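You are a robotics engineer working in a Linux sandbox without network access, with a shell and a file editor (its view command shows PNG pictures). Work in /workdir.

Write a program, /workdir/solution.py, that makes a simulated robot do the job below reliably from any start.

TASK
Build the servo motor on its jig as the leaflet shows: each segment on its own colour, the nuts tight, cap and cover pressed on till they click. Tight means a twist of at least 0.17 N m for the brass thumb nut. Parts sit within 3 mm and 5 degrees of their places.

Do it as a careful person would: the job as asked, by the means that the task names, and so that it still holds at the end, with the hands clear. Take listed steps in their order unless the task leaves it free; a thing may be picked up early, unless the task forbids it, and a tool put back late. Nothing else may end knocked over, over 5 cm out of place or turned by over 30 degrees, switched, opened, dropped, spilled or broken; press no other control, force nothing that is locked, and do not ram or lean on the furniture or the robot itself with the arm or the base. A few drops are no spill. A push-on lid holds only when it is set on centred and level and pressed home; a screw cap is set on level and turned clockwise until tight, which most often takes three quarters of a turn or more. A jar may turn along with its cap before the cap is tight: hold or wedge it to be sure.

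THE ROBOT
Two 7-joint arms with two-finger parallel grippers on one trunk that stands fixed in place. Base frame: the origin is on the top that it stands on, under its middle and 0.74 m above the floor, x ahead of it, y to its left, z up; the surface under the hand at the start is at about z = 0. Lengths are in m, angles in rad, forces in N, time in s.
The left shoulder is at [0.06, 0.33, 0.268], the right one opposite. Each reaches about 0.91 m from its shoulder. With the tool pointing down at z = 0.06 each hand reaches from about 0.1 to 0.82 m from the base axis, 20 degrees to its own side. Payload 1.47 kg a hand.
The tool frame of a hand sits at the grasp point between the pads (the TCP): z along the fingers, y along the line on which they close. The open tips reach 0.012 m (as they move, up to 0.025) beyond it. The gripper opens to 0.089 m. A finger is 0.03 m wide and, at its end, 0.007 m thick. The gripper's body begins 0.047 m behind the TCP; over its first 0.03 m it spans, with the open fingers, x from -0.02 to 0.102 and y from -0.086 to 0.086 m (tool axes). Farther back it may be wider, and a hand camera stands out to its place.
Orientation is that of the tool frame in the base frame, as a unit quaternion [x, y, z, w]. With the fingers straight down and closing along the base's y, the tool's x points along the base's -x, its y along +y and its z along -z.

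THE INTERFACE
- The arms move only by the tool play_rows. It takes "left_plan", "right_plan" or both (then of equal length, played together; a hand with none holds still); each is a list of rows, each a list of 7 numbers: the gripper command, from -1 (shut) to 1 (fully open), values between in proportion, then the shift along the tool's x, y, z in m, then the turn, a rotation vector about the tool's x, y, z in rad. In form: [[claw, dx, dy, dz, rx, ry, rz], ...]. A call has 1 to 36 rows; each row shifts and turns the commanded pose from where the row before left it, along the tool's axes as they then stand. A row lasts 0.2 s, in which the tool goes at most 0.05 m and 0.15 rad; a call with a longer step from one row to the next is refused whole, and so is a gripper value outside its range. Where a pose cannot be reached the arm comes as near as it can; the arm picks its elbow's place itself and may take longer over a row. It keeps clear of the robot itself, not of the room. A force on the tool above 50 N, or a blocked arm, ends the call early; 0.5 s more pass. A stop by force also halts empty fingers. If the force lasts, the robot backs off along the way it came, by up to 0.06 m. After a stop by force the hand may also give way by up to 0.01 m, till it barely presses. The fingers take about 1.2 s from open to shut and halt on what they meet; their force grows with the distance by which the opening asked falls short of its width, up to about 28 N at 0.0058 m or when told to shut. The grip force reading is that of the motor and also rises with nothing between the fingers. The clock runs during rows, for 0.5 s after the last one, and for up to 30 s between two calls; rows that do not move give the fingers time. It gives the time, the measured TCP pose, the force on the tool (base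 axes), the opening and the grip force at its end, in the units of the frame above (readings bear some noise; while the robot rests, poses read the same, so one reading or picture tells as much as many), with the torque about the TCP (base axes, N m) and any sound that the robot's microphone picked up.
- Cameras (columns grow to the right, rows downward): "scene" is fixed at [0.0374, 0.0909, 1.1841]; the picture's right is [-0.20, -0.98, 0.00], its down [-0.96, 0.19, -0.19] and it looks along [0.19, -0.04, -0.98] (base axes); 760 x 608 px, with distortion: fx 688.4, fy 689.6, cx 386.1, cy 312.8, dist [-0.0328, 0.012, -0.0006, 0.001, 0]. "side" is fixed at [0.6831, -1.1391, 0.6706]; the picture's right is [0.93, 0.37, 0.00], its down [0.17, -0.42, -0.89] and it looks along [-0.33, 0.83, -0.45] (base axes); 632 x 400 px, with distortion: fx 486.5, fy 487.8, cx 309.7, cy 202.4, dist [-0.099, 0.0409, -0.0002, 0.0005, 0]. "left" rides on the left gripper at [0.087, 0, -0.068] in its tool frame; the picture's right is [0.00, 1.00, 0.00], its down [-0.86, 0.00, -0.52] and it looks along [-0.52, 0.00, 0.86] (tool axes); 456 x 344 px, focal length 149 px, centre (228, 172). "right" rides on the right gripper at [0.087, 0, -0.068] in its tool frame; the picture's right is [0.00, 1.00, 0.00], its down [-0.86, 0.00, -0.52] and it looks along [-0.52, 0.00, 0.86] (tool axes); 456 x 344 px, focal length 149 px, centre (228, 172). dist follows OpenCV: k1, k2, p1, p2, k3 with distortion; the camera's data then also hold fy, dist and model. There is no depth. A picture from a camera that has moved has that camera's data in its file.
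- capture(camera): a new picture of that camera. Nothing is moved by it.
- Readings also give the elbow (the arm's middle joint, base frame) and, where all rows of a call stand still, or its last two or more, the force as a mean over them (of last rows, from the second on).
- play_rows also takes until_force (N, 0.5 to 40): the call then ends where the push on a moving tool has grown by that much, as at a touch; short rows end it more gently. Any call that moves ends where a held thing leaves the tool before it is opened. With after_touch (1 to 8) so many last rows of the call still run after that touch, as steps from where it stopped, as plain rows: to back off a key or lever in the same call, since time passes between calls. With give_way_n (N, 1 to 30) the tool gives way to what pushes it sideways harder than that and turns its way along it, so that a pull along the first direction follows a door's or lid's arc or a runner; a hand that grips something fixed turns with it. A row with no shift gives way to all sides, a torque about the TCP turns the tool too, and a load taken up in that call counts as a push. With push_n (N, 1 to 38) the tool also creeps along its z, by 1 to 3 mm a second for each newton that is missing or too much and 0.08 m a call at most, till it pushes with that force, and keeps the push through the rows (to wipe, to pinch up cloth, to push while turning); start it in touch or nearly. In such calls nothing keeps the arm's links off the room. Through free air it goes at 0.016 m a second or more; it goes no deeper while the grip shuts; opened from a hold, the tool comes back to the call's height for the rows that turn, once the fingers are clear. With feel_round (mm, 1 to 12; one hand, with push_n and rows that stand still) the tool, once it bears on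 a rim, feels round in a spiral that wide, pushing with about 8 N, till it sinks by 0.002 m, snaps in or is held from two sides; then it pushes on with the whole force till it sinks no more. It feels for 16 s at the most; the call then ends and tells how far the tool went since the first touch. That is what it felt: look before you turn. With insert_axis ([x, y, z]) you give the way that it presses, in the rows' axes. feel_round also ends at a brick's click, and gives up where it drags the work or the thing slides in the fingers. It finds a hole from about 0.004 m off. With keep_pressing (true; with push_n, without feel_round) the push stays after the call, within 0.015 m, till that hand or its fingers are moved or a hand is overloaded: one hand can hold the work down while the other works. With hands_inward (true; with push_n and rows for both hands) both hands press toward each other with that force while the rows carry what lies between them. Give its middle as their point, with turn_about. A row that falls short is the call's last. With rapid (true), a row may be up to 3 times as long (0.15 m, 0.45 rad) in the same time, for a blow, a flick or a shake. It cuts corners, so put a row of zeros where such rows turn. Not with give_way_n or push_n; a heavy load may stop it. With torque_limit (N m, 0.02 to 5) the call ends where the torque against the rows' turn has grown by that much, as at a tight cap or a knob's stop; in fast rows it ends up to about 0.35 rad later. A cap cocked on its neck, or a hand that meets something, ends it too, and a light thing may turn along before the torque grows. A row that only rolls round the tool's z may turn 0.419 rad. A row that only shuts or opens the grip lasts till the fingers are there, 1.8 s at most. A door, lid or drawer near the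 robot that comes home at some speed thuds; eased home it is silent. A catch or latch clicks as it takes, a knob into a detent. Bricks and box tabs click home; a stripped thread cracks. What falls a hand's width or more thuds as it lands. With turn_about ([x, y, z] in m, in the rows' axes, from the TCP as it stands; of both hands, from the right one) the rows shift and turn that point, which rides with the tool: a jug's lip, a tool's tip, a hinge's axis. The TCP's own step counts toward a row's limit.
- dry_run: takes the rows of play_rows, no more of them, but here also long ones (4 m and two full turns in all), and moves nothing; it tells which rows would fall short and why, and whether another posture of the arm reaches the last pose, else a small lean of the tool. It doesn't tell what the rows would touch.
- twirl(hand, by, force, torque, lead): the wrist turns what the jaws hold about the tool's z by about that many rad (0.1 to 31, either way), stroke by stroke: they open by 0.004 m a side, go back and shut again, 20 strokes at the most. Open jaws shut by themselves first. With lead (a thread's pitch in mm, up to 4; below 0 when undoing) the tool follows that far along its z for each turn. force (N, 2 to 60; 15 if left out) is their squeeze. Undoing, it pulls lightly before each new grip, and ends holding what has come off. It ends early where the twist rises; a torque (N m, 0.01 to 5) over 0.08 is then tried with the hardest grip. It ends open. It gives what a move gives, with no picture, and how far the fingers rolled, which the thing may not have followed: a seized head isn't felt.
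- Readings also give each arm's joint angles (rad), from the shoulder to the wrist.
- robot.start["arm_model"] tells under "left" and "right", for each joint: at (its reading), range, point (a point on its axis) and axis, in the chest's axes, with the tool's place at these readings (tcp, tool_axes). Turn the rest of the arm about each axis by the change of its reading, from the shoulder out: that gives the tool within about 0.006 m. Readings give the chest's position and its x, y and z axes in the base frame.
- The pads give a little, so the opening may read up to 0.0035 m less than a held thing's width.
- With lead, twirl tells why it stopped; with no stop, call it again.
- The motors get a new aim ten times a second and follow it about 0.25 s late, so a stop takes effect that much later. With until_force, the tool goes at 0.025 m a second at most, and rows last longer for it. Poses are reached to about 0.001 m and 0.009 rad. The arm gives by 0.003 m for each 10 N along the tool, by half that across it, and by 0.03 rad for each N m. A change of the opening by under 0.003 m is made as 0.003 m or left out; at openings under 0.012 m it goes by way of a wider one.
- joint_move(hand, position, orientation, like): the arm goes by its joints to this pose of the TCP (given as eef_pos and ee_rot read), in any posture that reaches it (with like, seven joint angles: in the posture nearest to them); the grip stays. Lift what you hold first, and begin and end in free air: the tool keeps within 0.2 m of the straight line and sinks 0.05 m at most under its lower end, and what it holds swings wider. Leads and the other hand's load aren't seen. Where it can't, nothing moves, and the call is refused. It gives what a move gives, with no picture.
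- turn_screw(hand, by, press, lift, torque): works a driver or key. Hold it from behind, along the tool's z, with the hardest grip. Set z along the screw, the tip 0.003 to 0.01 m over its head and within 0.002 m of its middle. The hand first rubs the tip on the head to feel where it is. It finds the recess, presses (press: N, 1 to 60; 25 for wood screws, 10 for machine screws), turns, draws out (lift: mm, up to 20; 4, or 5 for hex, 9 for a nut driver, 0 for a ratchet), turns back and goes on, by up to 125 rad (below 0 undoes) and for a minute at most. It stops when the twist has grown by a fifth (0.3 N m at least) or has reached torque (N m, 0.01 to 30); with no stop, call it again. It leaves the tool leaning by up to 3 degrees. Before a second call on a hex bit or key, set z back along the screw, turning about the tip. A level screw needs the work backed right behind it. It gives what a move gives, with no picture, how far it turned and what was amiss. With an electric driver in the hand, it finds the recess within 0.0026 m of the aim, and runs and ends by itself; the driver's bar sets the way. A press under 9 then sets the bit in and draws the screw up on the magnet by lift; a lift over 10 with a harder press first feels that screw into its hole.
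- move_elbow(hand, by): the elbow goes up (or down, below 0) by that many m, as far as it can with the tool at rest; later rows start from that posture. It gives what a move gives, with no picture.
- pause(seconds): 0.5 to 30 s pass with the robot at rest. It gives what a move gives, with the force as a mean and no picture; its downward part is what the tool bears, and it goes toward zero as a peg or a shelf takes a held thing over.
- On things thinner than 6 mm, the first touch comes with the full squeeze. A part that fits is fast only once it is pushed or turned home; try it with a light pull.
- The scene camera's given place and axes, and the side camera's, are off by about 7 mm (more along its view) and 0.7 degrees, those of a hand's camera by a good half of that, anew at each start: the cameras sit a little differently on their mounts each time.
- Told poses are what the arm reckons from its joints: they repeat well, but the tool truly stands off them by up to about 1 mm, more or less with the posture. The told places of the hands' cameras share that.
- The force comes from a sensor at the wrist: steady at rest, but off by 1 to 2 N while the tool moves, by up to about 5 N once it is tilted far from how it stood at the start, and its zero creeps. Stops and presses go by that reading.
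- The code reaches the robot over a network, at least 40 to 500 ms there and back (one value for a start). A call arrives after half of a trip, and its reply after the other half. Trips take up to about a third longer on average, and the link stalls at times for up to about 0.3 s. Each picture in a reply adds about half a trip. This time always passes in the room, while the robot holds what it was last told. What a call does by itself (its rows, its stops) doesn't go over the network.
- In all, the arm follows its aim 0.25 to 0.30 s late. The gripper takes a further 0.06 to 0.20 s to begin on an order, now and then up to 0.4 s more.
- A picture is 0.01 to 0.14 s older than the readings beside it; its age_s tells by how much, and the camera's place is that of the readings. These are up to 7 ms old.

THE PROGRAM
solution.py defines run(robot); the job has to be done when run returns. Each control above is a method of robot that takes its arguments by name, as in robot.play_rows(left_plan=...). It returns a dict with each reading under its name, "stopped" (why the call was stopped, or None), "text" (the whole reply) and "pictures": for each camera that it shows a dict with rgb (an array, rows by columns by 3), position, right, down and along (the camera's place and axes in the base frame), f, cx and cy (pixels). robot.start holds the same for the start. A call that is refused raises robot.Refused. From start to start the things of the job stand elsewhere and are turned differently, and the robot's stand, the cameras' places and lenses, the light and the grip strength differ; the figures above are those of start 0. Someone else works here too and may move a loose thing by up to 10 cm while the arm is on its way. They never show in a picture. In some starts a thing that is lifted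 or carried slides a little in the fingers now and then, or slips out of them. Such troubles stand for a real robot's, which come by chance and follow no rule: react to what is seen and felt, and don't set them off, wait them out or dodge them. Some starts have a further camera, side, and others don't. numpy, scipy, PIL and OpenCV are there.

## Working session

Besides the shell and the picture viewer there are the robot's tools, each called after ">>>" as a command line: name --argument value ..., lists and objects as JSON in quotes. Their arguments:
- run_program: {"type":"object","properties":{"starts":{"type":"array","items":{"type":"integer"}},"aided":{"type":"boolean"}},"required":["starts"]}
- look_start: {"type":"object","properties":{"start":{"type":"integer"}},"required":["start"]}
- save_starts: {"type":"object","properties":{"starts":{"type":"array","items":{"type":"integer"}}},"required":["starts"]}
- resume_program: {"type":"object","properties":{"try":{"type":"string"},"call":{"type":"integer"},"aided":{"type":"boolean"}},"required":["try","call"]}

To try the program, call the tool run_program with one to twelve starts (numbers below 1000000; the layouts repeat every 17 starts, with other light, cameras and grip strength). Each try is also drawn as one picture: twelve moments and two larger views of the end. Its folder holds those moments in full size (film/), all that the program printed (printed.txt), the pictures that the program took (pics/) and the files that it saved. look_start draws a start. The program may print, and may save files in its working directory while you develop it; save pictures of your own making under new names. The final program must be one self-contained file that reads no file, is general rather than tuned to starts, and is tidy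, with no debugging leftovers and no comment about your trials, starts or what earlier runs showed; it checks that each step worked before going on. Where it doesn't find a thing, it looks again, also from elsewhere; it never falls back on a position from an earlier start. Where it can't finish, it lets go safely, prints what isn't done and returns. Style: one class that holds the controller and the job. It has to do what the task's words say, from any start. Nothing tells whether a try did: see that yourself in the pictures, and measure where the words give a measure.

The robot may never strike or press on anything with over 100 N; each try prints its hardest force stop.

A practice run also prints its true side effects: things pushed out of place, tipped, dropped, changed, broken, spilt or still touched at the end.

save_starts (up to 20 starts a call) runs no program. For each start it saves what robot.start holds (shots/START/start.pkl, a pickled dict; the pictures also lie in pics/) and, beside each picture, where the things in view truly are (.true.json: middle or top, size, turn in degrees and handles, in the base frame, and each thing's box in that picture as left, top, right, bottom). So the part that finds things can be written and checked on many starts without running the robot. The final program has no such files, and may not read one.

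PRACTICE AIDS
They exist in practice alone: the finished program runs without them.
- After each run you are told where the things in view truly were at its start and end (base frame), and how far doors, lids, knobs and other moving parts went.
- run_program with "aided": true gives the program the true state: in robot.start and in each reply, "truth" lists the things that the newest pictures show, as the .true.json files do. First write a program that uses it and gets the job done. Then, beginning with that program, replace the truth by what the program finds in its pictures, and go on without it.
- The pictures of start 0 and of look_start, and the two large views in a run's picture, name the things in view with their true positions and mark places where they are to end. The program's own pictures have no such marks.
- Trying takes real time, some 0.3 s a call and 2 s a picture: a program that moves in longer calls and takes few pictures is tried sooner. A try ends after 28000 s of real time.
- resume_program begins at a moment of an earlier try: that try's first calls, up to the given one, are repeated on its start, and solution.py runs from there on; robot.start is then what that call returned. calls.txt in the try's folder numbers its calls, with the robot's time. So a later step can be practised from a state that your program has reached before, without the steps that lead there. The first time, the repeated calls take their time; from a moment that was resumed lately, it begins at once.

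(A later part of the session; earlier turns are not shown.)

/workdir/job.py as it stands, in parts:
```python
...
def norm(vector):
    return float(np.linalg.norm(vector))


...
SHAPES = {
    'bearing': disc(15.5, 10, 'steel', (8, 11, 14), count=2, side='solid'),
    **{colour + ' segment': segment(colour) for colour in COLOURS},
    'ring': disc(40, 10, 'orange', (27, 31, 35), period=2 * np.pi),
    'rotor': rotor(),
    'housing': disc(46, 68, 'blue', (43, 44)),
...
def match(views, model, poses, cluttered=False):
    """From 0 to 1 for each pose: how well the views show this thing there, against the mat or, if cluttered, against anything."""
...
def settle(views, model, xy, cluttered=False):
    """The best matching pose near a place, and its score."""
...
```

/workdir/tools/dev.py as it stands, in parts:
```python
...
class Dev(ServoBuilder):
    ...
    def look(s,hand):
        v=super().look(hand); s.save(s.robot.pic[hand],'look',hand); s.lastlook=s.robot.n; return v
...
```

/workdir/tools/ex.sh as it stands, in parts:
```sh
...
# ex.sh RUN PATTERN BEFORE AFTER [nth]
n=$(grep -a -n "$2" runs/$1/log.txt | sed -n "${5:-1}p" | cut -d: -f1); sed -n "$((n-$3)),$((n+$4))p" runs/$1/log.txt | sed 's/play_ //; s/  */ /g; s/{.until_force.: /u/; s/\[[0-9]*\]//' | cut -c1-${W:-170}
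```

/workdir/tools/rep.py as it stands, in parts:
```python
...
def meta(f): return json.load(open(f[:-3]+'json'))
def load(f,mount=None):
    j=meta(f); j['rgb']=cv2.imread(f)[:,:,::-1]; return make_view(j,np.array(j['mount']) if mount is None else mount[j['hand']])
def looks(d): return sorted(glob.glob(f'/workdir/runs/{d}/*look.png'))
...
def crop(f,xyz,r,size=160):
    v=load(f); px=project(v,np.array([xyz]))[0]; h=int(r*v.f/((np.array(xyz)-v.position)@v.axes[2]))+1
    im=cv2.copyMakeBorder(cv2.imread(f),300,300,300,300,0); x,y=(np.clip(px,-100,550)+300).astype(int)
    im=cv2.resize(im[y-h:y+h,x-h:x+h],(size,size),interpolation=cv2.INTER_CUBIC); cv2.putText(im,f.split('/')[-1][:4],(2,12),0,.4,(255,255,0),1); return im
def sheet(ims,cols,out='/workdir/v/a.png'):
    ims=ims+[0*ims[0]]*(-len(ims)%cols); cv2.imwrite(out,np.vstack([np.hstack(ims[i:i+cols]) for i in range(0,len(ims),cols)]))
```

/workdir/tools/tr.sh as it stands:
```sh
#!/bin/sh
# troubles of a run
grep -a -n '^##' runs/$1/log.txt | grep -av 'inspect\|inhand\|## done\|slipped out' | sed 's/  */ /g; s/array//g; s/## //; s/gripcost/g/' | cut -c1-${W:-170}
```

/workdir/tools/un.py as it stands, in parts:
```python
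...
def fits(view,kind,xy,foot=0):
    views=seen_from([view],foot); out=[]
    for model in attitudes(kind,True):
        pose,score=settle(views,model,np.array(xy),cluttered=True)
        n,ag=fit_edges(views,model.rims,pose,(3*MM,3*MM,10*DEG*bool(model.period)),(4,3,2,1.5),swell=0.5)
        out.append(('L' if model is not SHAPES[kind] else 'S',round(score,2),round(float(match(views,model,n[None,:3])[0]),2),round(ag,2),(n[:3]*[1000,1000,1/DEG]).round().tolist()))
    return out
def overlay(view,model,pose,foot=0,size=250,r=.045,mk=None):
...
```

```bash
cd /workdir; for r in 6014 6012 6001; do echo == $r; W=150 sh tools/tr.sh 055_start$r | grep -v 'STEP\|:take\|caught\|felt' | awk 'NR<=34'; done
```

```text
== 6014
76:jig {'right': ([ 340.3, -149.9, 0.3]), 'left': ([ 340.8, -151. , -0.1])} {'left': ([-0.4, -0.7, 2.9, 4.4, -2.6, -1.4]), 'right': ([ -1.3, 2.2, -5.7
138:hemmed False
178:hemmed True
220:hemmed False
267:hemmed False
316:hemmed False
317:the red segment does not go into its place
335:fallen red segment call 277 upright [410.6 19.3 134.4] foot 0 true (([410., 20., 26.]), 0, 135.0)
355:hemmed False
381:SLIP yellow segment after 10s foot 20 d_jig 122
383:-> [ 1.2 -0.5 25. ] tilt 0
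402:stock 5 [('yellow segment', '', [454.0, -113.0], 0, np.float32(0.81), '')] 3
406:fallen yellow segment call 333 upright [ 456.9 -112.7 334.4] foot 0 true (([ 457., -112., 26.]), 0, -26.0)
474:TEST DROP
476:SLIP rotor after 14s foot 99 d_jig 40
478:-> [-126.2 -116.9 21. ] tilt 90
493:stock 5 [('rotor', 'L', [223.0, -272.0], 0, np.float32(0.54), '')] 4
497:fallen rotor call 404 lying [ 220.8 -269.7 179.2] foot 0 true (([ 174., -267., 21.]), 90, -93.0)
522:fallen rotor call 427 lying [394.5 65.7 222.6] foot 0 true (([361., 34., 21.]), 90, -45.0)
530:tip rotor left 0.3 [1.265, 0.438, -0.211, 2.251, -0.942, 0.974, 2.56]
546:fallen rotor call 447 upright [395.4 63.8 0. ] foot 0 true (([395., 65., 70.]), 0, -59.0)
622:SLIP bearing after 4s foot 8 d_jig 281
624:-> [-4. -2.9 5. ] tilt 0
643:stock 5 [('bearing', '', [136.0, 44.0], 0, np.float32(0.77), '')] 2
647:fallen bearing call 528 upright [136.2 44.3 0. ] foot 0 true (([136., 44., 5.]), 0, 131.0)
657:SLIP bearing after 5s foot 25 d_jig 281
659:-> [ 3.4 -11.1 5. ] tilt 0
676:stock 5 [('bearing', '', [143.0, 36.0], 0, np.float32(0.76), '')] 2
681:fallen bearing call 555 upright [143.1 36.3 0. ] foot 0 true (([143., 36., 5.]), 0, 130.0)
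728:SLIP shield after 9s foot 14 d_jig 351
730:-> [ 25.2 -47.3 14. ] tilt 0
746:stock 5 [('shield', '', [431.0, -545.0], 0, np.float32(0.76), '')] 1
750:fallen shield call 610 upright [ 431.4 -544.4 45.6] foot 0 true (([ 423., -543., 14.]), 0, 76.0)
888:the shield does not go into its place
== 6012
75:jig {'right': ([340.1, -49.2, -0.5]), 'left': ([340.3, -50.2, -0.4])} {'left': ([ 3.1, 3.2, -1.5, -0.3, -7. , -2. ]), 'right': ([-0.3, -0.6, -5. , 
256:hemmed False
369:TEST DROP
371:SLIP rotor after 12s foot 99 d_jig 48
373:-> [169.9 13.2 21. ] tilt 90
394:stock 5 [('rotor', '', [365.0, -91.0], 99, 0.2, 'LOST')] 5
448:stock 21 [('rotor', 'L', [521.0, -33.0], 0, np.float32(0.45), '')] 11
456:fallen rotor call 387 upright [524.6 -35.6 0. ] foot 0 true (([535., -78., 21.]), 90, 19.0)
464:the fingers did not close on the rotor
470:fallen rotor call 397 upright [523.7 -33.2 0. ] foot 0 true (([535., -78., 21.]), 90, 19.0)
471:drag rotor left -14.4
472:from [523.7 -33.2] to [465.7 -48.7]
497:stock 5 [('rotor', 'L', [514.0, -43.0], 0, np.float32(0.5), '')] 3
505:fallen rotor call 428 lying [517.5 -36.2 285.9] foot 0 true (([529., -80., 21.]), 90, 20.0)
526:fallen rotor call 447 lying [455.9 359.5 89.2] foot 0 true (([456., 406., 21.]), 90, 180.0)
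534:tip rotor left 0.4 [-0.695, 0.469, 0.225, 2.194, 0.728, 1.089, -2.606]
550:fallen rotor call 467 upright [455.9 360.6 0. ] foot 0 true (([456., 361., 70.]), 0, -125.0)
580:the housing is no longer where it was seen
594:stock 5 [('housing', '', [536.0, -320.0], 0, np.float32(0.88), '')] 3
598:fallen housing call 506 upright [ 535.8 -319.4 0. ] foot 0 true (([ 535., -320., 34.]), 0, -75.0)
752:TEST DROP
754:SLIP nut after 17s foot 131 d_jig 99
756:-> [ 83. -95.2 113. ] tilt 0
775:stock 5 [('nut', '', [170.0, -330.0], 0, np.float32(0.68), ''), ('nut', '', [313.0, 78.0], 0, np.float32(0.85), '')] 1
779:fallen nut call 653 inverted [313.9 77.9 0. ] foot 0 true None
787:fallen nut call 660 inverted [314.4 79. 0. ] foot 0 true None
796:tip nut right 3.7 [1.752, 0.578, -0.38, 2.136, -1.026, 0.922, 2.52]
815:fallen nut call 684 lying [315.3 75.5 164.8] foot 0 true None
824:tip nut right 4.0 [1.798, 0.583, -0.433, 2.149, -1.002, 0.895, 2.505]
843:fallen nut call 708 upright [317.2 74.4 0. ] foot 0 true None
1120:TEST DROP
1122:SLIP pulley after 14s foot 181 d_jig 9
1124:-> [161.5 14.1 11. ] tilt 0
1133:the pulley is not in its place
== 6001
76:jig {'right': ([340.3, -0.2, 0.3]), 'left': ([339.8, 0.7, -0. ])} {'left': ([-2. , -0.4, -4.9, -5.9, 6.3, 0.8]), 'right': ([1.7, 1.9, 2.7, 4.5, 1.5
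321:TEST DROP
323:SLIP red segment after 15s foot 131 d_jig 115
325:-> [-40.2 14.6 9. ] tilt 90
340:stock 5 [('red segment', 'L', [342.0, 121.0], 0, np.float32(0.49), '')] 3
344:fallen red segment call 288 lying [343.9 120.6 28.1] foot 0 true (([344., 121., 9.]), 90, 29.0)
364:fallen red segment call 306 lying [391.9 172.6 45.1] foot 0 true (([393., 171., 9.]), 90, 44.0)
373:tip red segment left 0.8 [-0.248, 0.578, 0.3, 2.093, 0.532, 1.257, -2.669]
393:fallen red segment call 331 upright [394.9 173.9 405.1] foot 0 true (([394., 173., 26.]), 180, -135.0)
410:the red segment does not go into its place
426:fallen red segment call 358 upright [390.3 169.1 227.7] foot 0 true (([391., 170., 26.]), 180, -132.0)
728:the shield does not go into its place
743:fallen shield call 607 upright [161.7 -18.1 37.5] foot 0 true (([163., -26., 14.]), 0, -174.0)
818:SLIP nut after 8s foot 15 d_jig 185
820:-> [35.9 31.4 7. ] tilt 0
839:stock 5 [('nut', '', [246.0, -154.0], 0, np.float32(0.81), ''), ('nut', '', [247.0, -101.0], 0, 0.81, '')] 1
843:fallen nut call 692 upright [ 246.2 -154.3 0. ] foot 0 true None
854:SLIP nut after 8s foot 14 d_jig 164
856:-> [ 72.1 -97.2 7. ] tilt 0
873:stock 5 [('nut', '', [247.0, -102.0], 0, 0.87, ''), ('nut', '', [171.0, -75.0], 0, np.float32(0.81), '')] 1
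877:fallen nut call 719 upright [171. -73.3 0. ] foot 0 true None
1014:TEST DROP
1016:SLIP seal after 12s foot 160 d_jig 118
1018:-> [ 9.1 -60.5 5. ] tilt 0
1033:stock 5 [('seal', '', [343.0, -178.0], 0, np.float32(0.9), '')] 1
1037:fallen seal call 858 upright [ 342. -178.1 0. ] foot 0 true (([ 342., -178., 5.]), 0, -92.0)
1085:TEST DROP
1087:SLIP spacer after 14s foot 38 d_jig 136
1103:stock 5 [('spacer', '', [317.0, -120.0], 0, np.float32(0.81), '')] 1
1107:fallen spacer call 913 upright [ 315.9 -119.4 0. ] foot 0 true None
1145:SLIP pulley after 12s foot 81 d_jig 142
1147:-> [-36. -34.8 11. ] tilt 0
1164:stock 5 [('pulley', '', [294.0, -178.0], 0, np.float32(0.86), '')] 1
1168:fallen pulley call 961 upright [ 294.2 -176.7 0. ] foot 0 true (([ 294., -177., 11.]), 0, -99.0)
```

```bash
cd /workdir && f(){ W=140 sh tools/tr.sh 055_start$1 | grep -v 'caught\|felt' | awk -F: -v a=$2 '$1>a' | head -$3; }; echo == 6014; f 6014 1200 42 | tail -32; echo == 6012; f 6012 1133 48 | tail -38; echo == 6001;  f 6001 1168 45 | tail -36
```

```text
== 6014
1375:==== STEP pulley call 1117
1380:take pulley right cost 0.0 g 0.0 seat [ 340.3 -149.9 210.3]
1393:TEST DROP
1395:SLIP pulley after 14s foot 155 d_jig 114
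1397:-> [ -41. -113.6 18. ] tilt 90
1399:==== STEP pulley call 1133
1414:stock 5 [('pulley', 'L', [284.0, -48.0], 0, 0.86, '')] 1
1419:fallen pulley call 1151 lying [284. -48. 132.] foot 0 LOST true (([ 291., -377., 18.]), 90, -130.0)
1420:the pulley is no longer where it was seen
1421:==== STEP pulley call 1151
1438:stock 5 [('pulley', 'L', [298.0, -287.0], 0, np.float32(0.65), '')] 1
1445:fallen pulley call 1173 lying [ 297.5 -287. 96.1] foot 0 LOST true (([ 291., -377., 18.]), 90, -130.0)
1446:the pulley is no longer where it was seen
1447:==== STEP pulley call 1173
1460:stock 5 [('pulley', 'L', [293.0, -378.0], 0, np.float32(0.62), '')] 1
1464:fallen pulley call 1188 lying [ 290.2 -377.2 139.9] foot 0 true (([ 291., -377., 18.]), 90, -130.0)
1465:take pulley right cost 3.4 g 0.0 seat [ 267. -522. 225.]
1484:fallen pulley call 1206 lying [ 267. -521. 46.] foot 0 true (([ 266., -521., 18.]), 90, 135.0)
1485:take pulley right cost 0.3 g 4.8 seat [ 267. -521. 226.]
1492:tip pulley right 0.3 [-1.578, 0.295, 0.237, 2.56, 0.813, 1.087, -2.82]
1508:fallen pulley call 1226 upright [ 266.9 -520.2 0. ] foot 0 true (([ 267., -520., 11.]), 0, -157.0)
1509:take pulley right cost 0.0 g 0.0 seat [ 340.3 -149.9 210.3]
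1529:==== STEP cover call 1243
1537:take cover left cost 1.8 g 1.0 seat [ 273.5 -150.9 -0.1]
1569:pressed True -0.1
1573:==== STEP cap call 1282
1578:take cap left cost 0.9 g 0.0 seat [ 340.8 -151. 119.9]
1590:TEST DROP
1592:SLIP cap after 13s foot 64 d_jig 131
1595:==== STEP cap call 1299
1612:stock 5 [('cap', 'L', [350.0, -5.0], 0, np.float32(0.84), '')] 1
1616:fallen cap call 1318 lying [351.5 -5.1 43. ] foot 0 true None
== 6012
1217:take cover left cost 1.2 g 1.0 seat [273. -49.7 -0.4]
1244:pressed True -0.5
1248:==== STEP cap call 1065
1253:take cap left cost 0.0 g 0.0 seat [340.3 -50.2 119.6]
1265:TEST DROP
1267:SLIP cap after 14s foot 103 d_jig 121
1270:==== STEP cap call 1082
1283:stock 5 [('cap', '', [322.0, 62.0], 0, 0.81, '')] 1
1287:fallen cap call 1097 lying [323. 62.5 30.6] foot 0 true None
1295:fallen cap call 1104 lying [322.6 63.6 32. ] foot 0 true None
1296:take cap right cost 4.9 g 0.0 seat [246. 150. 225.]
1321:fallen cap call 1128 lying [248.5 148. 135.9] foot 0 true None
1322:take cap left cost 3.0 g 0.0 seat [267. 171. 225.]
1341:fallen cap call 1146 lying [270.2 173.4 227.9] foot 0 true None
1342:take cap left cost 0.3 g 4.8 seat [270.2 173.4 227.9]
1350:tip cap left 0.3 [1.457, 0.243, -0.169, 2.642, -0.86, 1.084, 2.866]
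1366:fallen cap call 1167 lying [273.7 174.8 229.3] foot 0 true None
1367:take cap left cost 0.3 g 4.8 seat [273.7 174.8 229.3]
1375:tip cap left 0.3 [1.456, 0.246, -0.182, 2.634, -0.85, 1.087, 2.862]
1391:fallen cap call 1188 lying [275. 171.9 233.5] foot 0 true None
1392:take cap left cost 0.3 g 4.8 seat [275. 171.9 233.5]
1400:tip cap left 0.3 [1.461, 0.276, -0.208, 2.587, -0.785, 1.101, 2.841]
1416:fallen cap call 1209 lying [275.1 170.7 234.9] foot 0 true None
1417:take cap left cost 0.3 g 3.1 seat [275.1 170.7 234.9]
1424:tip cap left 0.3 [1.035, 0.007, -0.016, 2.754, -0.791, 0.831, -0.485]
1440:fallen cap call 1229 upright [275.1 170.7 234.9] foot 0 LOST true None
1441:the cap is no longer where it was seen
1442:==== STEP cap call 1229
1455:stock 5 [('cap', '', [239.0, 134.0], 0, np.float32(0.81), '')] 1
1459:fallen cap call 1244 lying [240.5 134.7 310.6] foot 0 true None
1460:take cap left cost 3.1 g 0.0 seat [267. 171. 225.]
1479:fallen cap call 1262 lying [268.5 168.3 224.3] foot 0 true None
1480:take cap left cost 0.3 g 4.8 seat [268.5 168.3 224.3]
1488:tip cap left 0.3 [1.466, 0.223, -0.15, 2.665, -0.904, 1.073, 2.873]
1505:fallen cap call 1284 inverted [266.8 166.7 0. ] foot 0 true None
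1506:take cap left cost 0.3 g 4.8 seat [266.8 166.7 225. ]
1515:tip cap left 0.3 [1.281, 0.234, 0.033, 2.648, -0.913, 1.11, 2.894]
1530:fallen cap call 1305 lying [270.1 165.5 310. ] foot 0 true None
== 6001
1318:stock 21 [('cap', '', [756.0, 204.0], 0, np.float32(0.33), '')] 4
1322:fallen cap call 1101 lying [758.3 201.8 332.3] foot 0 true None
1323:take cap left cost 17.0 g 1.0 seat [435. 276. 90.]
1328:the fingers met something on their way to the cap
1331:==== STEP cap call 1107
1335:fallen cap call 1110 upright [760.2 200.9 0. ] foot 0 true None
1336:drag cap left -6.5
1337:from [760.2 200.9] to [702.2 216.5]
1359:stock 5 [('cap', '', [702.0, 216.0], 0, np.float32(0.33), 'LOST')] 1
1421:stock 21 [('cap', '', [756.0, 205.0], 0, np.float32(0.35), '')] 3
1425:fallen cap call 1195 lying [758.4 201.7 333. ] foot 0 true None
1426:take cap left cost 18.4 g 0.0 seat [435. 276. 270.]
1431:the fingers met something on their way to the cap
1434:==== STEP cap call 1201
1438:fallen cap call 1204 lying [758.4 201.2 332.2] foot 0 true None
1439:drag cap left -6.5
1440:from [758.4 201.2] to [700.5 216.7]
1462:stock 5 [('cap', 'L', [700.0, 217.0], 0, np.float32(0.35), 'LOST')] 1
1522:stock 21 [('cap', '', [756.0, 202.0], 0, np.float32(0.36), '')] 3
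1526:fallen cap call 1287 lying [759.3 201.4 65.3] foot 0 true None
1527:take cap left cost 18.3 g 0.0 seat [435. 276. 90.]
1532:the fingers met something on their way to the cap
1535:==== STEP cap call 1293
1539:fallen cap call 1296 lying [759.5 201.2 71.2] foot 0 true None
1540:drag cap left -6.3
1541:from [759.5 201.2] to [701.5 216.8]
1564:stock 5 [('cap', 'L', [702.0, 217.0], 0, np.float32(0.36), 'LOST')] 1
1626:stock 21 [('cap', '', [755.0, 203.0], 0, np.float32(0.36), '')] 4
1630:fallen cap call 1382 lying [759.2 201.6 62.3] foot 0 true None
1631:take cap left cost 18.5 g 1.0 seat [435. 276. 270.]
1636:the fingers met something on their way to the cap
1639:==== STEP cap call 1388
1643:fallen cap call 1391 upright [759.9 201.4 0. ] foot 0 true None
1644:drag cap left -6.3
1645:from [759.9 201.4] to [702. 216.9]
1667:stock 5 [('cap', '', [702.0, 217.0], 0, np.float32(0.36), 'LOST')] 1
```

```bash
cd /workdir && sed -n '1616,1665p' runs/055_start6014/log.txt | sed 's/play_ //; s/  */ /g; s/{.until_force.: /u/; s/\[[0-9]*\]//' | cut -c1-200; echo; W=140 sh tools/tr.sh 055_start6001 | awk -F: '$1>1168 && $1<1320' | tail -12; python3 - <<'E'
import sys; sys.path[:0]=['/workdir/tools']
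import rep,glob
ims=[]
for f in rep.looks('055_start6012'):
    n=int(f.split('/')[-1][:4])
    if n in(1097,1104,1128,1146,1167,1188,1209,1229,1244,1262,1284,1305):
        c={1097:(.323,.0625),1104:(.323,.0625),1128:(.2485,.148),1244:(.2405,.1347)}.get(n,(.272,.171)); ims.append(rep.crop(f,(*c,.008),.03,200))
for f in rep.looks('055_start6001'):
    n=int(f.split('/')[-1][:4])
    if n in(1101,1110): ims.append(rep.crop(f,(.758,.201,.008),.06,200))
rep.sheet(ims,6)
E
```

```text
## fallen cap call 1318 lying [351.5 -5.1 43. ] foot 0 true None
1319 t=2948 r [263.4 -4.2 360.5] y=179 w=40.7 F=[0.0, 0.8, -0.3]  
1320 t=2951 joint r [ 486.8 -347.6 363.4] y=149 w=40.7 F=[0.0, 1.0, -0.1] [-0.1, -0.2, 0.0, 1.8, 0.0, 1.5, 0.5]  
1321 t=2954 joint r [ 272.7 -748.5 360. ] y=117 w=40.7 F=[0.1, 1.5, -0.3] [-1.0, -0.0, -0.1, 1.7, 0.0, 1.5, -0.0]  
1322 t=2956 joint l [489.3 350.5 361.2] y=-150 w=0.0 F=[-0.1, -0.7, 0.3] [0.2, -0.2, -0.2, 1.8, 0.0, 1.5, 0.5]  
1323 t=2958 joint l [263.3 0.1 359.9] y=177 w=0.0 F=[-0.1, -1.0, 0.6] [1.0, -0.3, 0.0, 2.0, 0.0, 1.5, 1.0]  
1324 t=2962 l [264.6 -1.2 70.8] y=177 w=0.0 F=[0.0, -0.6, 0.7]  
1325 capture left
## fallen cap call 1325 lying [352. -6. 41.] foot 0 true None
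## take cap left cost 3.3 gripcost 3.1 seat [352. -6. 41.]
1326 t=2964 l [264.6 -1.1 70.7] y=177 w=25.9 F=[-0.2, -0.7, 0.6]  
1327 t=2966 l [264.7 -1.1 96.4] y=177 w=25.9 F=[-0.2, -0.7, 0.7]  
1328 t=2968 joint l [369.2 7.8 95.2] y=-139 w=25.9 F=[-0.4, -0.6, 0.7] [0.3, 0.3, 0.2, 2.2, 0.6, 1.0, 0.9]  
1329 t=2970 l [368.7 8. 65.9] y=-139 w=25.9 F=[-0.2, -0.6, 0.8]  
1330 t=2972 l [369. 8. 51.] y=-139 w=25.9 F=[-0.3, -0.7, 0.6] u6}  
1331 t=2974 l [357.6 -2.1 30.7] y=-139 w=25.9 F=[0.0, -0.8, 0.7] u6}  
1332 t=2976 l [357.8 -1.9 30.8] y=-139 w=15.9 F=[0.1, -0.8, 0.8]  
## tip cap left 3.3 [0.351, 0.417, 0.264, 2.194, 0.675, 0.84, 0.78]
1333 t=2977 l [357.9 -1.7 37.9] y=-139 w=15.9 F=[0.1, -0.7, 0.5]  
1334 t=2979 l [357.8 -1.7 56.1] y=-139 w=15.9 F=[-0.2, -0.8, 0.7]  
1335 t=2982 l [340.7 -16.4 54.6] y=-139 w=15.9 F=[0.1, -0.6, 0.6]  row 13: the force on the tool passed its limit at 50 N (the readings are from after the stop)
## the left arm was stopped: stopped in row 13 (left hand): the force on the tool passed its limit at 50 N (the readings are from after the stop); the commanded pose is now the measured one
1336 t=2984 l [340.8 -16.4 61.7] y=-139 w=15.9 F=[-0.2, -0.7, 0.5]  
1337 t=2985 l [340.9 -16.3 87.2] y=-139 w=15.9 F=[-0.2, -0.6, 0.4]  
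1338 play_rows REFUSED row 1 steps farther than a row can; nothing moved {}
## row 1 steps farther than a row can; nothing moved
1339 play_rows REFUSED row 1 steps farther than a row can; nothing moved {}
## row 1 steps farther than a row can; nothing moved
1340 play_rows REFUSED row 1 steps farther than a row can; nothing moved {}
## row 1 steps farther than a row can; nothing moved
1341 play_rows REFUSED row 1 steps farther than a row can; nothing moved {}
## row 1 steps farther than a row can; nothing moved
1342 play_rows REFUSED row 1 steps farther than a row can; nothing moved {}
## row 1 steps farther than a row can; nothing moved
1343 play_rows REFUSED row 1 steps farther than a row can; nothing moved {}
## row 1 steps farther than a row can; nothing moved
1344 play_rows REFUSED row 1 steps farther than a row can; nothing moved {}
## row 1 steps farther than a row can; nothing moved
1345 play_rows REFUSED row 1 steps farther than a row can; nothing moved {}
## row 1 steps farther than a row can; nothing moved
1346 play_rows REFUSED row 1 steps farther than a row can; nothing moved {}
## row 1 steps farther than a row can; nothing moved
1347 play_rows REFUSED row 1 steps farther than a row can; nothing moved {}
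## row 1 steps farther than a row can; nothing moved
1348 play_rows REFUSED row 1 steps farther than a row can; nothing moved {}
## row 1 steps farther than a row can; nothing moved
1349 play_rows REFUSED row 1 steps farther than a row can; nothing moved {}
## row 1 steps farther than a row can; nothing moved
1350 play_rows REFUSED row 1 steps farther than a row can; nothing moved {}
## row 1 steps farther than a row can; nothing moved

1169:take pulley right cost 0.0 g 0.0 seat [340.3 -0.2 225.3]
1189:==== STEP cover call 978
1196:take cover left cost 1.3 g 1.0 seat [272.5 0.7 -0. ]
1218:==== STEP cap call 1005
1223:take cap left cost 1.0 g 1.0 seat [339.8 0.7 135. ]
1235:TEST DROP
1237:SLIP cap after 13s foot 182 d_jig 23
1241:==== STEP cap call 1023
1255:stock 5 [('cap', '', [344.0, 26.0], 182, np.float32(0.87), 'LOST')] 1
1318:stock 21 [('cap', '', [756.0, 204.0], 0, np.float32(0.33), '')] 4
```

View /workdir/v/a.png

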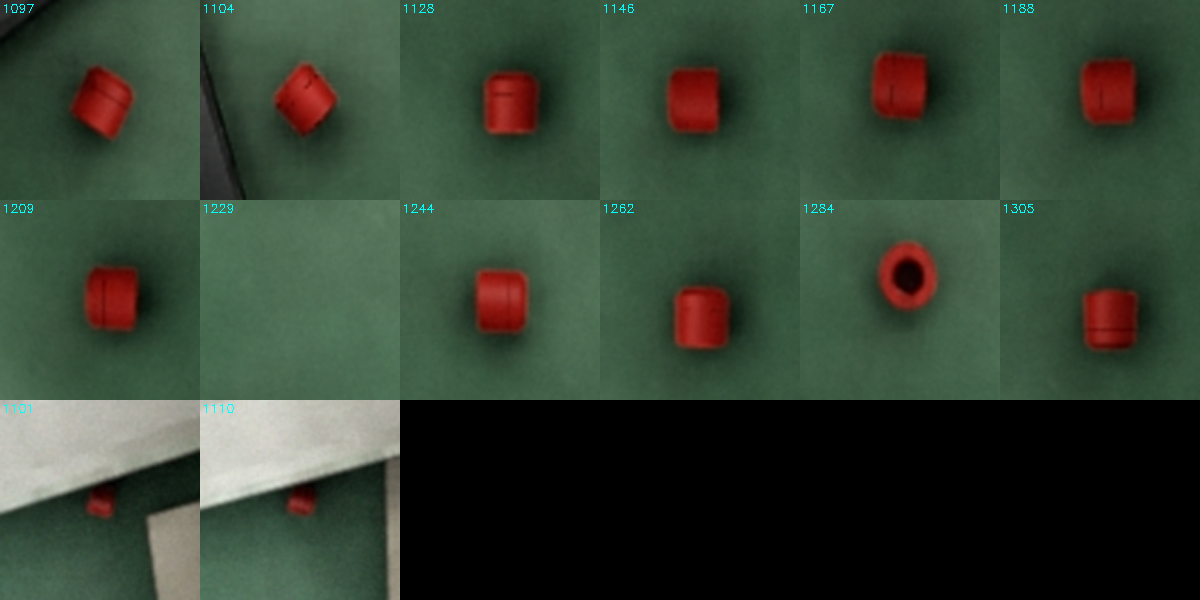

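```bash
cd /workdir && f(){ W=150 sh tools/tr.sh 055_start$1 | grep -v 'caught\|STEP\|from' | awk -v p="$2" '$0~p{on=1} on' | head -$3; }; echo == 6015; f 6015 'SLIP bearing' 26; echo == 6009; f 6009 'SLIP' 40; echo == 6016; f 6016 'SLIP housing' 22; grep -a -B3 -A3 'found no way' runs/055_start6007/log.txt | cut -c1-260 | head -12
```

```text
== 6015
99:SLIP bearing after 15s foot 95 d_jig 35
101:-> [ 2.2 -1.5 39. ] tilt 0
121:stock 5 [('bearing', '', [132.0, 118.0], 0, np.float32(0.72), ''), ('bearing', '', [224.0, -104.0], 34, 0.37, '')] 2
125:fallen bearing call 113 upright [ 223.2 -102.3 0. ] foot 34 true (([307., -70., 39.]), 0, -39.0)
126:take bearing right cost 4.0 g 0.0 seat [372. 129. 225.]
134:the fingers did not close on the bearing
142:fallen bearing call 126 upright [ 223. -102.1 0. ] foot 34 true (([307., -70., 39.]), 0, -39.0)
143:drag bearing right -19.5
150:the bearing is not to be felt where it was seen
171:stock 5 [('bearing', 'L', [132.0, 106.0], 0, np.float32(0.5), ''), ('bearing', 'L', [333.0, -98.0], 30, 0.33, '')] 3
175:fallen bearing call 153 lying [139.4 109.4 102.8] foot 0 true (([131., 117., 5.]), 0, 112.0)
176:take bearing left cost 4.5 g 0.0 seat [477. 423. 270.]
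183:the fingers did not close on the bearing
190:fallen bearing call 164 upright [130.9 117.6 0. ] foot 0 true (([131., 117., 5.]), 0, 112.0)
191:drag bearing left -18.2
199:stock 0 [('bearing', '', [115.0, 176.0], 0, np.float32(0.5), 'LOST'), ('bearing', 'L', [333.0, -98.0], 30, 0.33, '')] 0
207:fallen bearing call 177 lying [333. -97.8 68.6] foot 30 true (([307., -70., 39.]), 0, -39.0)
208:take bearing right cost 6.5 g 1.8 seat [ 372. -564. 225.]
230:SLIP bearing after 18s foot 61 d_jig 32
232:-> [-14.3 21.9 39. ] tilt 0
237:stock 0 [('bearing', '', [115.0, 176.0], 0, np.float32(0.5), 'LOST'), ('bearing', 'L', [327.0, -93.0], 61, 0.33, 'LOST')] 0
250:stock 5 [('bearing', '', [308.0, -69.0], 30, 0.4, ''), ('bearing', 'L', [250.0, -91.0], 30, 0.36, '')] 3
254:fallen bearing call 213 upright [309.4 -69.6 0. ] foot 30 true (([307., -70., 39.]), 0, -39.0)
255:take bearing right cost 4.0 g 0.0 seat [372. 129. 225.]
276:fallen bearing call 233 lying [248.3 -93.4 164.8] foot 30 true (([370., 128., 5.]), 0, 7.0)
277:take bearing right cost 3.9 g 0.0 seat [ 372. -564. 225.]
== 6009
275:SLIP yellow segment after 14s foot 131 d_jig 39
277:-> [45.1 13. 21. ] tilt 90
285:felt yellow segment -4.2
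286:the yellow segment is not in its place
303:stock 5 [('yellow segment', 'L', [389.0, 102.0], 12, 0.39, '')] 2
307:fallen yellow segment call 253 lying [387.5 101.2 145.4] foot 12 true (([387., 102., 21.]), 90, 145.0)
308:take yellow segment left cost 4.4 g 0.0 seat [372. 297. 90.]
328:fallen yellow segment call 272 lying [370.7 296.8 89.6] foot 0 true (([372., 297., 9.]), 90, -90.0)
329:take yellow segment left cost 0.3 g 4.8 seat [370.7 296.8 89.6]
337:tip yellow segment left 0.3 [-0.695, 0.323, 0.246, 2.522, 0.902, 1.063, -2.791]
353:fallen yellow segment call 293 upright [371.4 296.1 269.7] foot 0 true (([371., 297., 26.]), 0, -90.0)
354:take yellow segment left cost 0.3 g 0.0 seat [341. 82.3 89.7]
373:hemmed False
387:take green segment left cost 4.5 g 1.0 seat [372. 297. 225.]
409:take green segment left cost 0.2 g 0.0 seat [313.2 66.4 149.7]
422:TEST DROP
424:SLIP green segment after 16s foot 130 d_jig 41
426:-> [-20.4 -8.4 49. ] tilt 113
434:felt green segment -4.3
435:the green segment is not in its place
451:stock 5 [('green segment', 'L', [281.0, 57.0], 34, 0.25, '')] 3
455:fallen green segment call 373 lying [281.6 56.6 68.5] foot 34 true (([282., 57., 49.]), 113, -173.0)
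456:take green segment left cost 5.3 g 1.0 seat [372. 297. 90.]
464:the fingers did not close on the green segment
475:fallen green segment call 389 lying [286.9 57.4 81. ] foot 34 true (([304., 55., 43.]), 90, 14.0)
476:drag green segment right -20.0
498:stock 5 [('green segment', 'L', [308.0, 56.0], 30, 0.29, '')] 2
502:fallen green segment call 412 lying [304.8 56.5 87.1] foot 30 true (([305., 56., 43.]), 90, 6.0)
510:fallen green segment call 419 lying [305. 55.9 87.3] foot 30 true (([305., 56., 43.]), 90, 6.0)
511:drag green segment left 21.5
536:stock 5 [('green segment', 'L', [275.0, 108.0], 30, 0.29, 'LOST')] 2
597:stock 21 [('green segment', 'L', [304.0, 65.0], 30, 0.27, '')] 10
605:fallen green segment call 509 lying [302.8 65. 88. ] foot 30 true (([303., 64., 43.]), 89, 161.0)
606:drag green segment right 21.6
628:stock 5 [('green segment', '', [354.0, 61.0], 79, 0.31, '')] 2
632:fallen green segment call 532 upright [354. 61.5 153.2] foot 79 LOST true (([368., 33., 54.]), 0, -30.0)
633:the green segment is no longer where it was seen
651:stock 5 [('green segment', '', [354.0, 61.0], 79, 0.31, 'LOST')] 3
709:stock 21 [('green segment', 'L', [305.0, 69.0], 30, 0.24, '')] 10
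713:fallen green segment call 608 lying [303.3 67.8 88.5] foot 30 true (([303., 68., 43.]), 85, 154.0)
== 6016
1482:SLIP housing after 12s foot 162 d_jig 116
1498:stock 5 [('housing', '', [315.0, -203.0], 162, np.float32(0.73), 'LOST')] 1
1553:stock 21 [('housing', '', [486.0, -471.0], 0, np.float32(0.79), '')] 6
1557:fallen housing call 1370 upright [ 486.5 -470.7 0. ] foot 0 true None
1558:take housing right cost 0.0 g 0.0 seat [338.9 -99.9 569.9]
1574:the housing does not go into its place
1590:fallen housing call 1397 upright [141.4 -81.5 0. ] foot 0 true (([143., -81., 34.]), 180, -60.0)
1591:take housing right cost 0.0 g 0.0 seat [338.9 -99.9 569.9]
1606:the housing does not go into its place
1622:fallen housing call 1423 upright [141.1 -82.6 0. ] foot 0 true None
1623:take housing right cost 0.0 g 0.0 seat [338.9 -99.9 569.9]
1638:the housing does not go into its place
1654:fallen housing call 1449 upright [142. -81.9 0. ] foot 0 true (([143., -81., 34.]), 180, -58.0)
1655:take housing right cost 0.0 g 0.0 seat [338.9 -99.9 569.9]
1670:the housing does not go into its place
1686:fallen housing call 1475 upright [141.7 -81.3 0. ] foot 0 true (([143., -81., 34.]), 180, -57.0)
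1687:take housing right cost 0.0 g 0.0 seat [338.9 -99.9 569.9]
1702:the housing does not go into its place
1718:fallen housing call 1501 upright [142.1 -81.1 0. ] foot 0 true (([143., -81., 34.]), 180, -56.0)
1719:take housing right cost 0.0 g 0.0 seat [338.9 -99.9 569.9]
1734:the housing does not go into its place
1750:fallen housing call 1527 upright [141.4 -81.8 0. ] foot 0 true (([143., -81., 34.]), 180, -55.0)
925 t=2280 joint r [256.  180.  291.5] y=-62 w=40.7 F=[-0.8, -1.1, 0.8]  [1.1, 0.2, 0.1, 1.6, -0.0, 1.3, -0.8] [2577] 
926 t=2281 play_ r [255.5 179.3 200. ] y=-63 w=40.7 F=[-0.7, -1.2, 0.9]   [2578] 
927 capture right
928 joint_move REFUSED it found no way there; nothing moved {'hand': 'right', 'position': [0.271, 0.218, 0.2], 'like': [1.204, 0.417, 0.0, 1.57, 0.0, 1.154, -2.244], 'orientation': [-0.153, 0.988, 0.0, 0.0]}
## it found no way there; nothing moved
## ==== STEP cover call 928
929 t=2284 play_ r [256.2 178.7 300.3] y=-63 w=40.7 F=[-0.7, -1.2, 0.7]   [2580] 
930 t=2285 joint r [230.7 177.4 300. ] y=-109 w=40.7 F=[-0.5, -1.3, 0.5]  [1.2, 0.2, 0.0, 1.6, -0.0, 1.4, 0.0] [2581] 
--
935 t=2291 joint r [256.1 179.9 291.5] y=-63 w=40.7 F=[-0.7, -1.1, 0.7]  [1.1, 0.2, 0.1, 1.6, -0.0, 1.3, -0.8] [2586] 
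936 t=2293 play_ r [255.7 179.1 200.2] y=-63 w=40.7 F=[-0.8, -1.5, 0.9]   [2587] 
937 capture right
```

```bash
cd /workdir && sed -n '1558,1575p' runs/055_start6016/log.txt | sed 's/play_ //; s/  */ /g; s/{.until_force.: /u/; s/\[[0-9]*\]//' | cut -c1-150; W=150 sh tools/tr.sh 055_start6016 | grep -v 'caught\|STEP\|from\|felt' | awk -F: '$1<1482' | cut -c1-130 | sed -n '8,70p' | grep -v 'take'; python3 - <<'E'
import sys; sys.path[:0]=['/workdir/tools']
import rep,glob
ims=[]
def add(d,ns,c,r):
    for f in rep.looks(d):
        if int(f.split('/')[-1][:4]) in ns: ims.append(rep.crop(f,c,r,250))
add('055_start6016',(1370,),(.4865,-.4707,.05),.07); add('055_start6016',(1397,1423),(.1415,-.0815,.05),.07)
for f in sorted(glob.glob('/workdir/runs/055_start6016/*look.png')):
    m=rep.meta(f)
    if abs(m['position'][0]-.375)<.03 and abs(m['position'][1]+.366)<.03 and m['position'][2]<.25: ims.append(rep.crop(f,(.375,-.366,.05),.07,250))
ims=ims[:5]+[0*ims[0]]*(5-len(ims))
add('055_start6015',range(95,111),(.29,-.1,.03),.09); ims=ims[:10]
add('055_start6009',(373,389,412,509,608),(.31,.055,.04),.07)
rep.sheet(ims,5)
E
```

```text
## take housing right cost 0.0 gripcost 0.0 seat [338.9 -99.9 569.9]
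1371 t=2364 r [ 420.6 -433.1 123. ] y=150 w=16.7 F=[-1.5, -1.0, -2.1]  
1372 t=2366 joint r [ 464.6 -507.6 123.3] y=150 w=16.7 F=[-1.5, -1.0, -2.2] [-0.3, 0.1, -0.1, 2.3, 0.0, 0.8, 0.1]  
1373 t=2368 r [ 465.4 -508.7 114.8] y=150 w=16.7 F=[-1.3, -1.1, -2.3]  
1374 t=2372 r [ 465.2 -508.3 75.6] y=150 w=16.7 F=[-1.2, -1.2, -1.9] u6}  
1375 t=2373 r [ 465.2 -508.3 75.6] y=150 w=7.6 F=[-1.4, -1.0, -2.2]  
1376 t=2374 r [ 465.3 -508. 82.8] y=150 w=7.6 F=[-1.3, -1.0, -4.2]  
1377 t=2376 r [ 465.1 -508.4 108.3] y=150 w=7.6 F=[-0.8, -1.1, -4.0]  
1378 t=2384 r [ 359.9 -163.9 257.3] y=-121 w=7.6 F=[-1.1, -1.4, -4.1]  
1379 t=2386 r [ 360.9 -137.1 258.2] y=-150 w=7.6 F=[-1.2, -1.3, -4.0]  
1380 t=2387 r [ 361.1 -137.2 257.4] y=-150 w=7.6 F=[-1.1, -1.0, -4.0]  
1381 t=2388 r [ 360.3 -137.5 208.5] y=-150 w=7.6 F=[-1.2, -0.9, -4.1]  
1382 t=2390 r [ 361.4 -137. 189.5] y=-150 w=7.6 F=[-1.6, -1.0, -3.7] u6}  row 8: TOUCH
1383 capture right
## over housing inhand err [ 0.6 1.8 -0.2] tilt 179
## caught housing 113.9
## the housing does not go into its place
1384 t=2392 r [ 360.9 -137.8 196.7] y=-150 w=7.6 F=[-1.1, -1.1, -3.8]  
247:hemmed False
294:hemmed False
388:TEST DROP
390:SLIP ring after 13s foot 19 d_jig 174
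392:-> [ 1.9 -2.8 5. ] tilt 0
409:stock 5 [('ring', '', [400.0, 61.0], 0, np.float32(0.73), '')] 2
413:fallen ring call 338 upright [400.6 59.4 0. ] foot 0 true (([401., 60., 5.]), 0, 88.0)
452:TEST DROP
454:SLIP rotor after 10s foot 131 d_jig 47
456:-> [-125.2 351.2 21. ] tilt 90
476:stock 5 [('rotor', '', [296.0, -84.0], 131, 0.37, 'LOST')] 6
535:stock 21 [('rotor', 'L', [23.0, -421.0], 0, np.float32(0.41), '')] 12
549:stock 3 [('rotor', 'L', [23.0, -421.0], 0, np.float32(0.41), 'LOST')] 1
604:stock 21 [('rotor', 'L', [221.0, 253.0], 0, np.float32(0.31), '')] 10
612:fallen rotor call 518 lying [221.2 252.6 167.4] foot 0 LOST true (([171., 267., 21.]), 90, 95.0)
613:the rotor is no longer where it was seen
615:stock 0 [('rotor', 'L', [221.0, 253.0], 0, np.float32(0.31), 'LOST')] 1
668:stock 21 [('rotor', 'L', [22.0, -421.0], 0, np.float32(0.29), '')] 18
683:stock 3 [('rotor', 'L', [22.0, -421.0], 0, np.float32(0.29), 'LOST')] 2
741:stock 21 [('rotor', 'L', [73.0, 403.0], 0, np.float32(0.25), '')] 14
756:stock 3 [('rotor', 'L', [73.0, 403.0], 0, np.float32(0.25), 'LOST')] 1
809:stock 21 [('rotor', 'L', [371.0, -148.0], 30, 0.22, '')] 12
813:fallen rotor call 706 lying [ 374.5 -154. 80.7] foot 30 true (([171., 267., 21.]), 90, 95.0)
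814:drag rotor right 20.4
836:stock 5 [('rotor', 'L', [375.0, -154.0], 30, 0.22, 'LOST')] 4
890:stock 21 [('rotor', 'L', [391.0, -144.0], 12, 0.21, '')] 14
898:fallen rotor call 784 lying [ 391. -143.6 164.1] foot 12 LOST true (([171., 267., 21.]), 90, 95.0)
899:the rotor is no longer where it was seen
917:stock 5 [('rotor', 'L', [391.0, -144.0], 12, 0.21, 'LOST')] 3
976:stock 21 [('rotor', 'L', [78.0, -411.0], 0, np.float32(0.24), '')] 10
989:stock 3 [('rotor', 'L', [78.0, -411.0], 0, np.float32(0.24), 'LOST')] 1
1045:stock 21 [('rotor', 'L', [382.0, -50.0], 12, 0.21, '')] 12
1049:fallen rotor call 926 lying [384. -47.3 258.7] foot 12 true (([171., 267., 21.]), 90, 95.0)
1057:the fingers did not close on the rotor
1064:fallen rotor call 937 lying [393.4 -53.6 192.6] foot 12 true (([171., 267., 21.]), 90, 95.0)
1065:drag rotor right -19.9
1089:stock 5 [('rotor', 'L', [404.0, -119.0], 0, 0.28, '')] 4
1093:fallen rotor call 960 lying [ 395.4 -110.7 214.1] foot 0 true (([171., 267., 21.]), 90, 95.0)
1101:fallen rotor call 967 lying [ 384.9 -108.3 219.2] foot 0 true (([171., 267., 21.]), 90, 95.0)
1109:fallen rotor call 974 lying [ 382.7 -112.3 182.9] foot 0 true (([171., 267., 21.]), 90, 95.0)
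1110:drag rotor left 69.8
1139:stock 5 [('rotor', 'L', [405.0, -76.0], 0, 0.31, '')] 4
1147:fallen rotor call 1008 lying [405.2 -76. 224. ] foot 0 LOST true (([171., 267., 21.]), 90, 95.0)
1148:the rotor is no longer where it was seen
1167:stock 5 [('rotor', 'L', [403.0, -118.0], 0, 0.32, '')] 4
1175:fallen rotor call 1032 lying [ 396.2 -114. 204.7] foot 0 true (([171., 267., 21.]), 90, 95.0)
1176:drag rotor left 43.3
1203:stock 5 [('rotor', 'L', [408.0, -116.0], 0, 0.3, '')] 3
1207:fallen rotor call 1060 lying [ 397. -119.2 113.6] foot 0 true (([171., 267., 21.]), 90, 95.0)
1215:fallen rotor call 1067 lying [ 387.8 -110.9 214.1] foot 0 true (([171., 267., 21.]), 90, 95.0)
1216:drag rotor left 53.8
1242:stock 5 [('rotor', 'L', [406.0, -120.0], 0, 0.3, '')] 3
```

View /workdir/v/a.png

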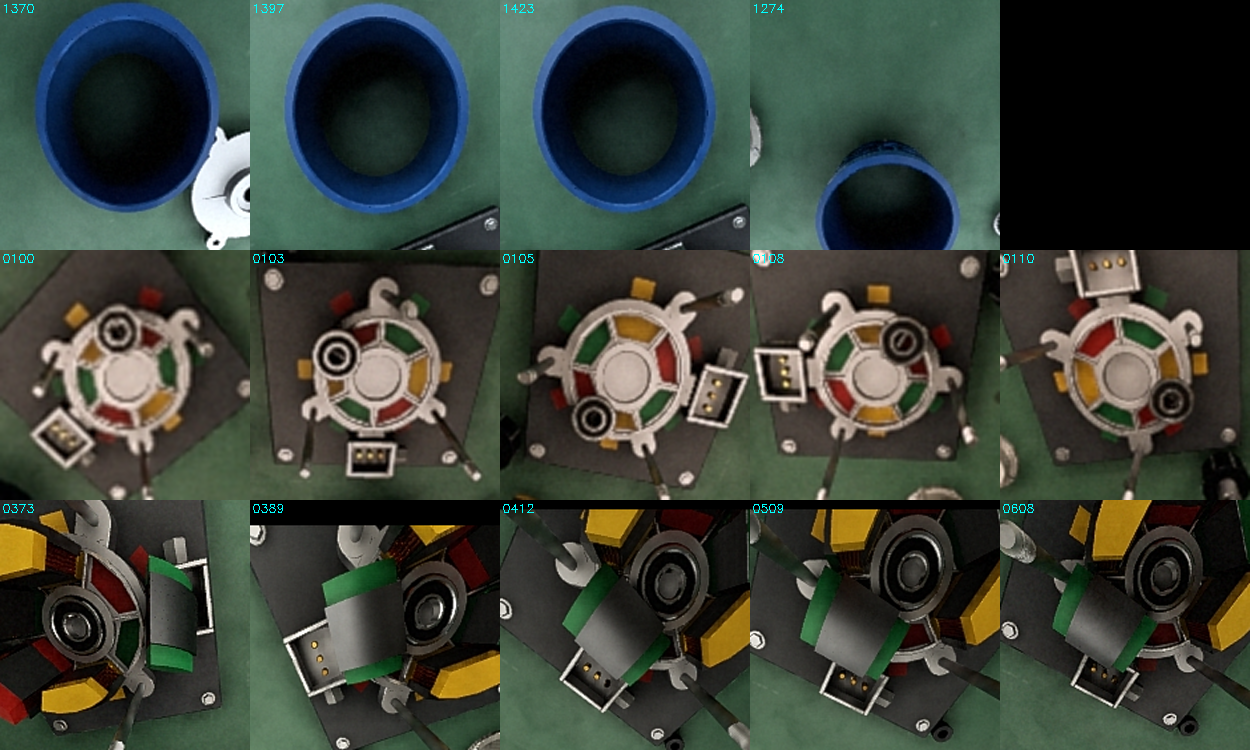

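```bash
cd /workdir && grep -a 'fallen rotor' runs/055_start6016/log.txt | tail -4; cat > /tmp/r1.py <<'E'
import sys; sys.path[:0]=['/workdir/tools']
from bench import *
C=[]
for f in sorted(glob.glob('/workdir/runs/0[45]*/log.txt')):
    d=f.split('/')[-2]
    for l in open(f,errors='ignore'):
        m=re.match(r'## fallen rotor call (\d+)',l)
        if m:
            fs=glob.glob(f'/workdir/runs/{d}/{int(m[1]):04d}_look.png')
            if not fs: continue
            j=rep.meta(fs[0]); t=[t for t in j['truth'] if 'rotor' in t['name']]
            if t and t[0]['tilt']>60 and norm(np.array(j['position'][:2])-t[0]['centre'][:2])<.13:
                xy=np.array([float(x) for x in re.search(r'\[([^\]]*)\]',l)[1].split()[:2]])/1000; C.append((fs[0],xy,t[0]))
pickle.dump(C,open('/tmp/rot.pkl','wb'))
ims=[]
for f,xy,t in C:
    v=rep.load(f); print(f[14:],un.fits(v,'rotor',xy)); m=SHAPES['rotor'].lying; p,s=settle([v],m,xy,True)
    ims.append(un.overlay(v,m,p,size=320,r=.12))
rep.sheet(ims[-12:],4)
E
python3 /tmp/r1.py
```

```text
## fallen rotor call 1124 lying [ 394.8 -132.8  104.7] foot 0  true (array([171., 267.,  21.]), 90, 95.0)
## fallen rotor call 1210 lying [220.7 264.8 176. ] foot 0  true (array([171., 267.,  21.]), 90, 95.0)
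## fallen rotor call 1228 lying [350.8 297.5  88. ] foot 0  true (array([351., 345.,  21.]), 90, 1.0)
## fallen rotor call 1250 upright [351.4 297.1   0. ] foot 0  true (array([351., 298.,  70.]), 0, 77.0)
046_start1/0294_look.png [('S', 0.42, 0.35, 0.27, [276.0, -100.0, 0.0]), ('L', 0.56, 0.41, 0.6, [274.0, -101.0, 119.0])]
046_start10/0117_look.png [('S', 0.31, 0.23, 0.25, [149.0, 43.0, 0.0]), ('L', 0.55, 0.52, 0.6, [146.0, 44.0, 0.0])]
046_start10/0135_look.png [('S', 0.32, 0.16, 0.15, [233.0, 1.0, 0.0]), ('L', 0.47, 0.36, 0.51, [228.0, 1.0, 223.0])]
046_start10/0153_look.png [('S', 0.38, 0.33, 0.19, [222.0, -3.0, 0.0]), ('L', 0.52, 0.41, 0.57, [225.0, 4.0, 226.0])]
046_start10/0175_look.png [('S', 0.45, 0.39, 0.21, [348.0, 209.0, 0.0]), ('L', 0.61, 0.44, 0.51, [350.0, 213.0, 226.0])]
055_start6012/0387_look.png [('S', 0.39, 0.11, 0.44, [528.0, -36.0, 0.0]), ('L', 0.44, 0.08, 0.28, [529.0, -37.0, 357.0])]
055_start6012/0397_look.png [('S', 0.41, 0.18, 0.44, [524.0, -33.0, 0.0]), ('L', 0.43, 0.18, 0.34, [524.0, -36.0, 341.0])]
055_start6012/0428_look.png [('S', 0.28, 0.13, 0.29, [523.0, -44.0, 0.0]), ('L', 0.35, 0.12, 0.38, [512.0, -43.0, 326.0])]
055_start6012/0447_look.png [('S', 0.35, 0.27, 0.29, [457.0, 357.0, 0.0]), ('L', 0.52, 0.38, 0.64, [456.0, 359.0, 89.0])]
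055_start6014/0404_look.png [('S', 0.36, 0.27, 0.4, [221.0, -275.0, 0.0]), ('L', 0.61, 0.47, 0.69, [221.0, -270.0, 179.0])]
055_start6014/0427_look.png [('S', 0.41, 0.36, 0.38, [398.0, 65.0, 0.0]), ('L', 0.61, 0.36, 0.6, [395.0, 66.0, 223.0])]
055_start6016/0518_look.png [('S', 0.13, 0.14, 0.31, [221.0, 264.0, 0.0]), ('L', 0.34, 0.37, 0.19, [218.0, 268.0, 185.0])]
055_start6016/1210_look.png [('S', 0.45, 0.35, 0.25, [220.0, 268.0, 0.0]), ('L', 0.59, 0.55, 0.55, [218.0, 270.0, 185.0])]
055_start6016/1228_look.png [('S', 0.38, 0.34, 0.44, [351.0, 296.0, 0.0]), ('L', 0.46, 0.29, 0.66, [351.0, 297.0, 88.0])]
```

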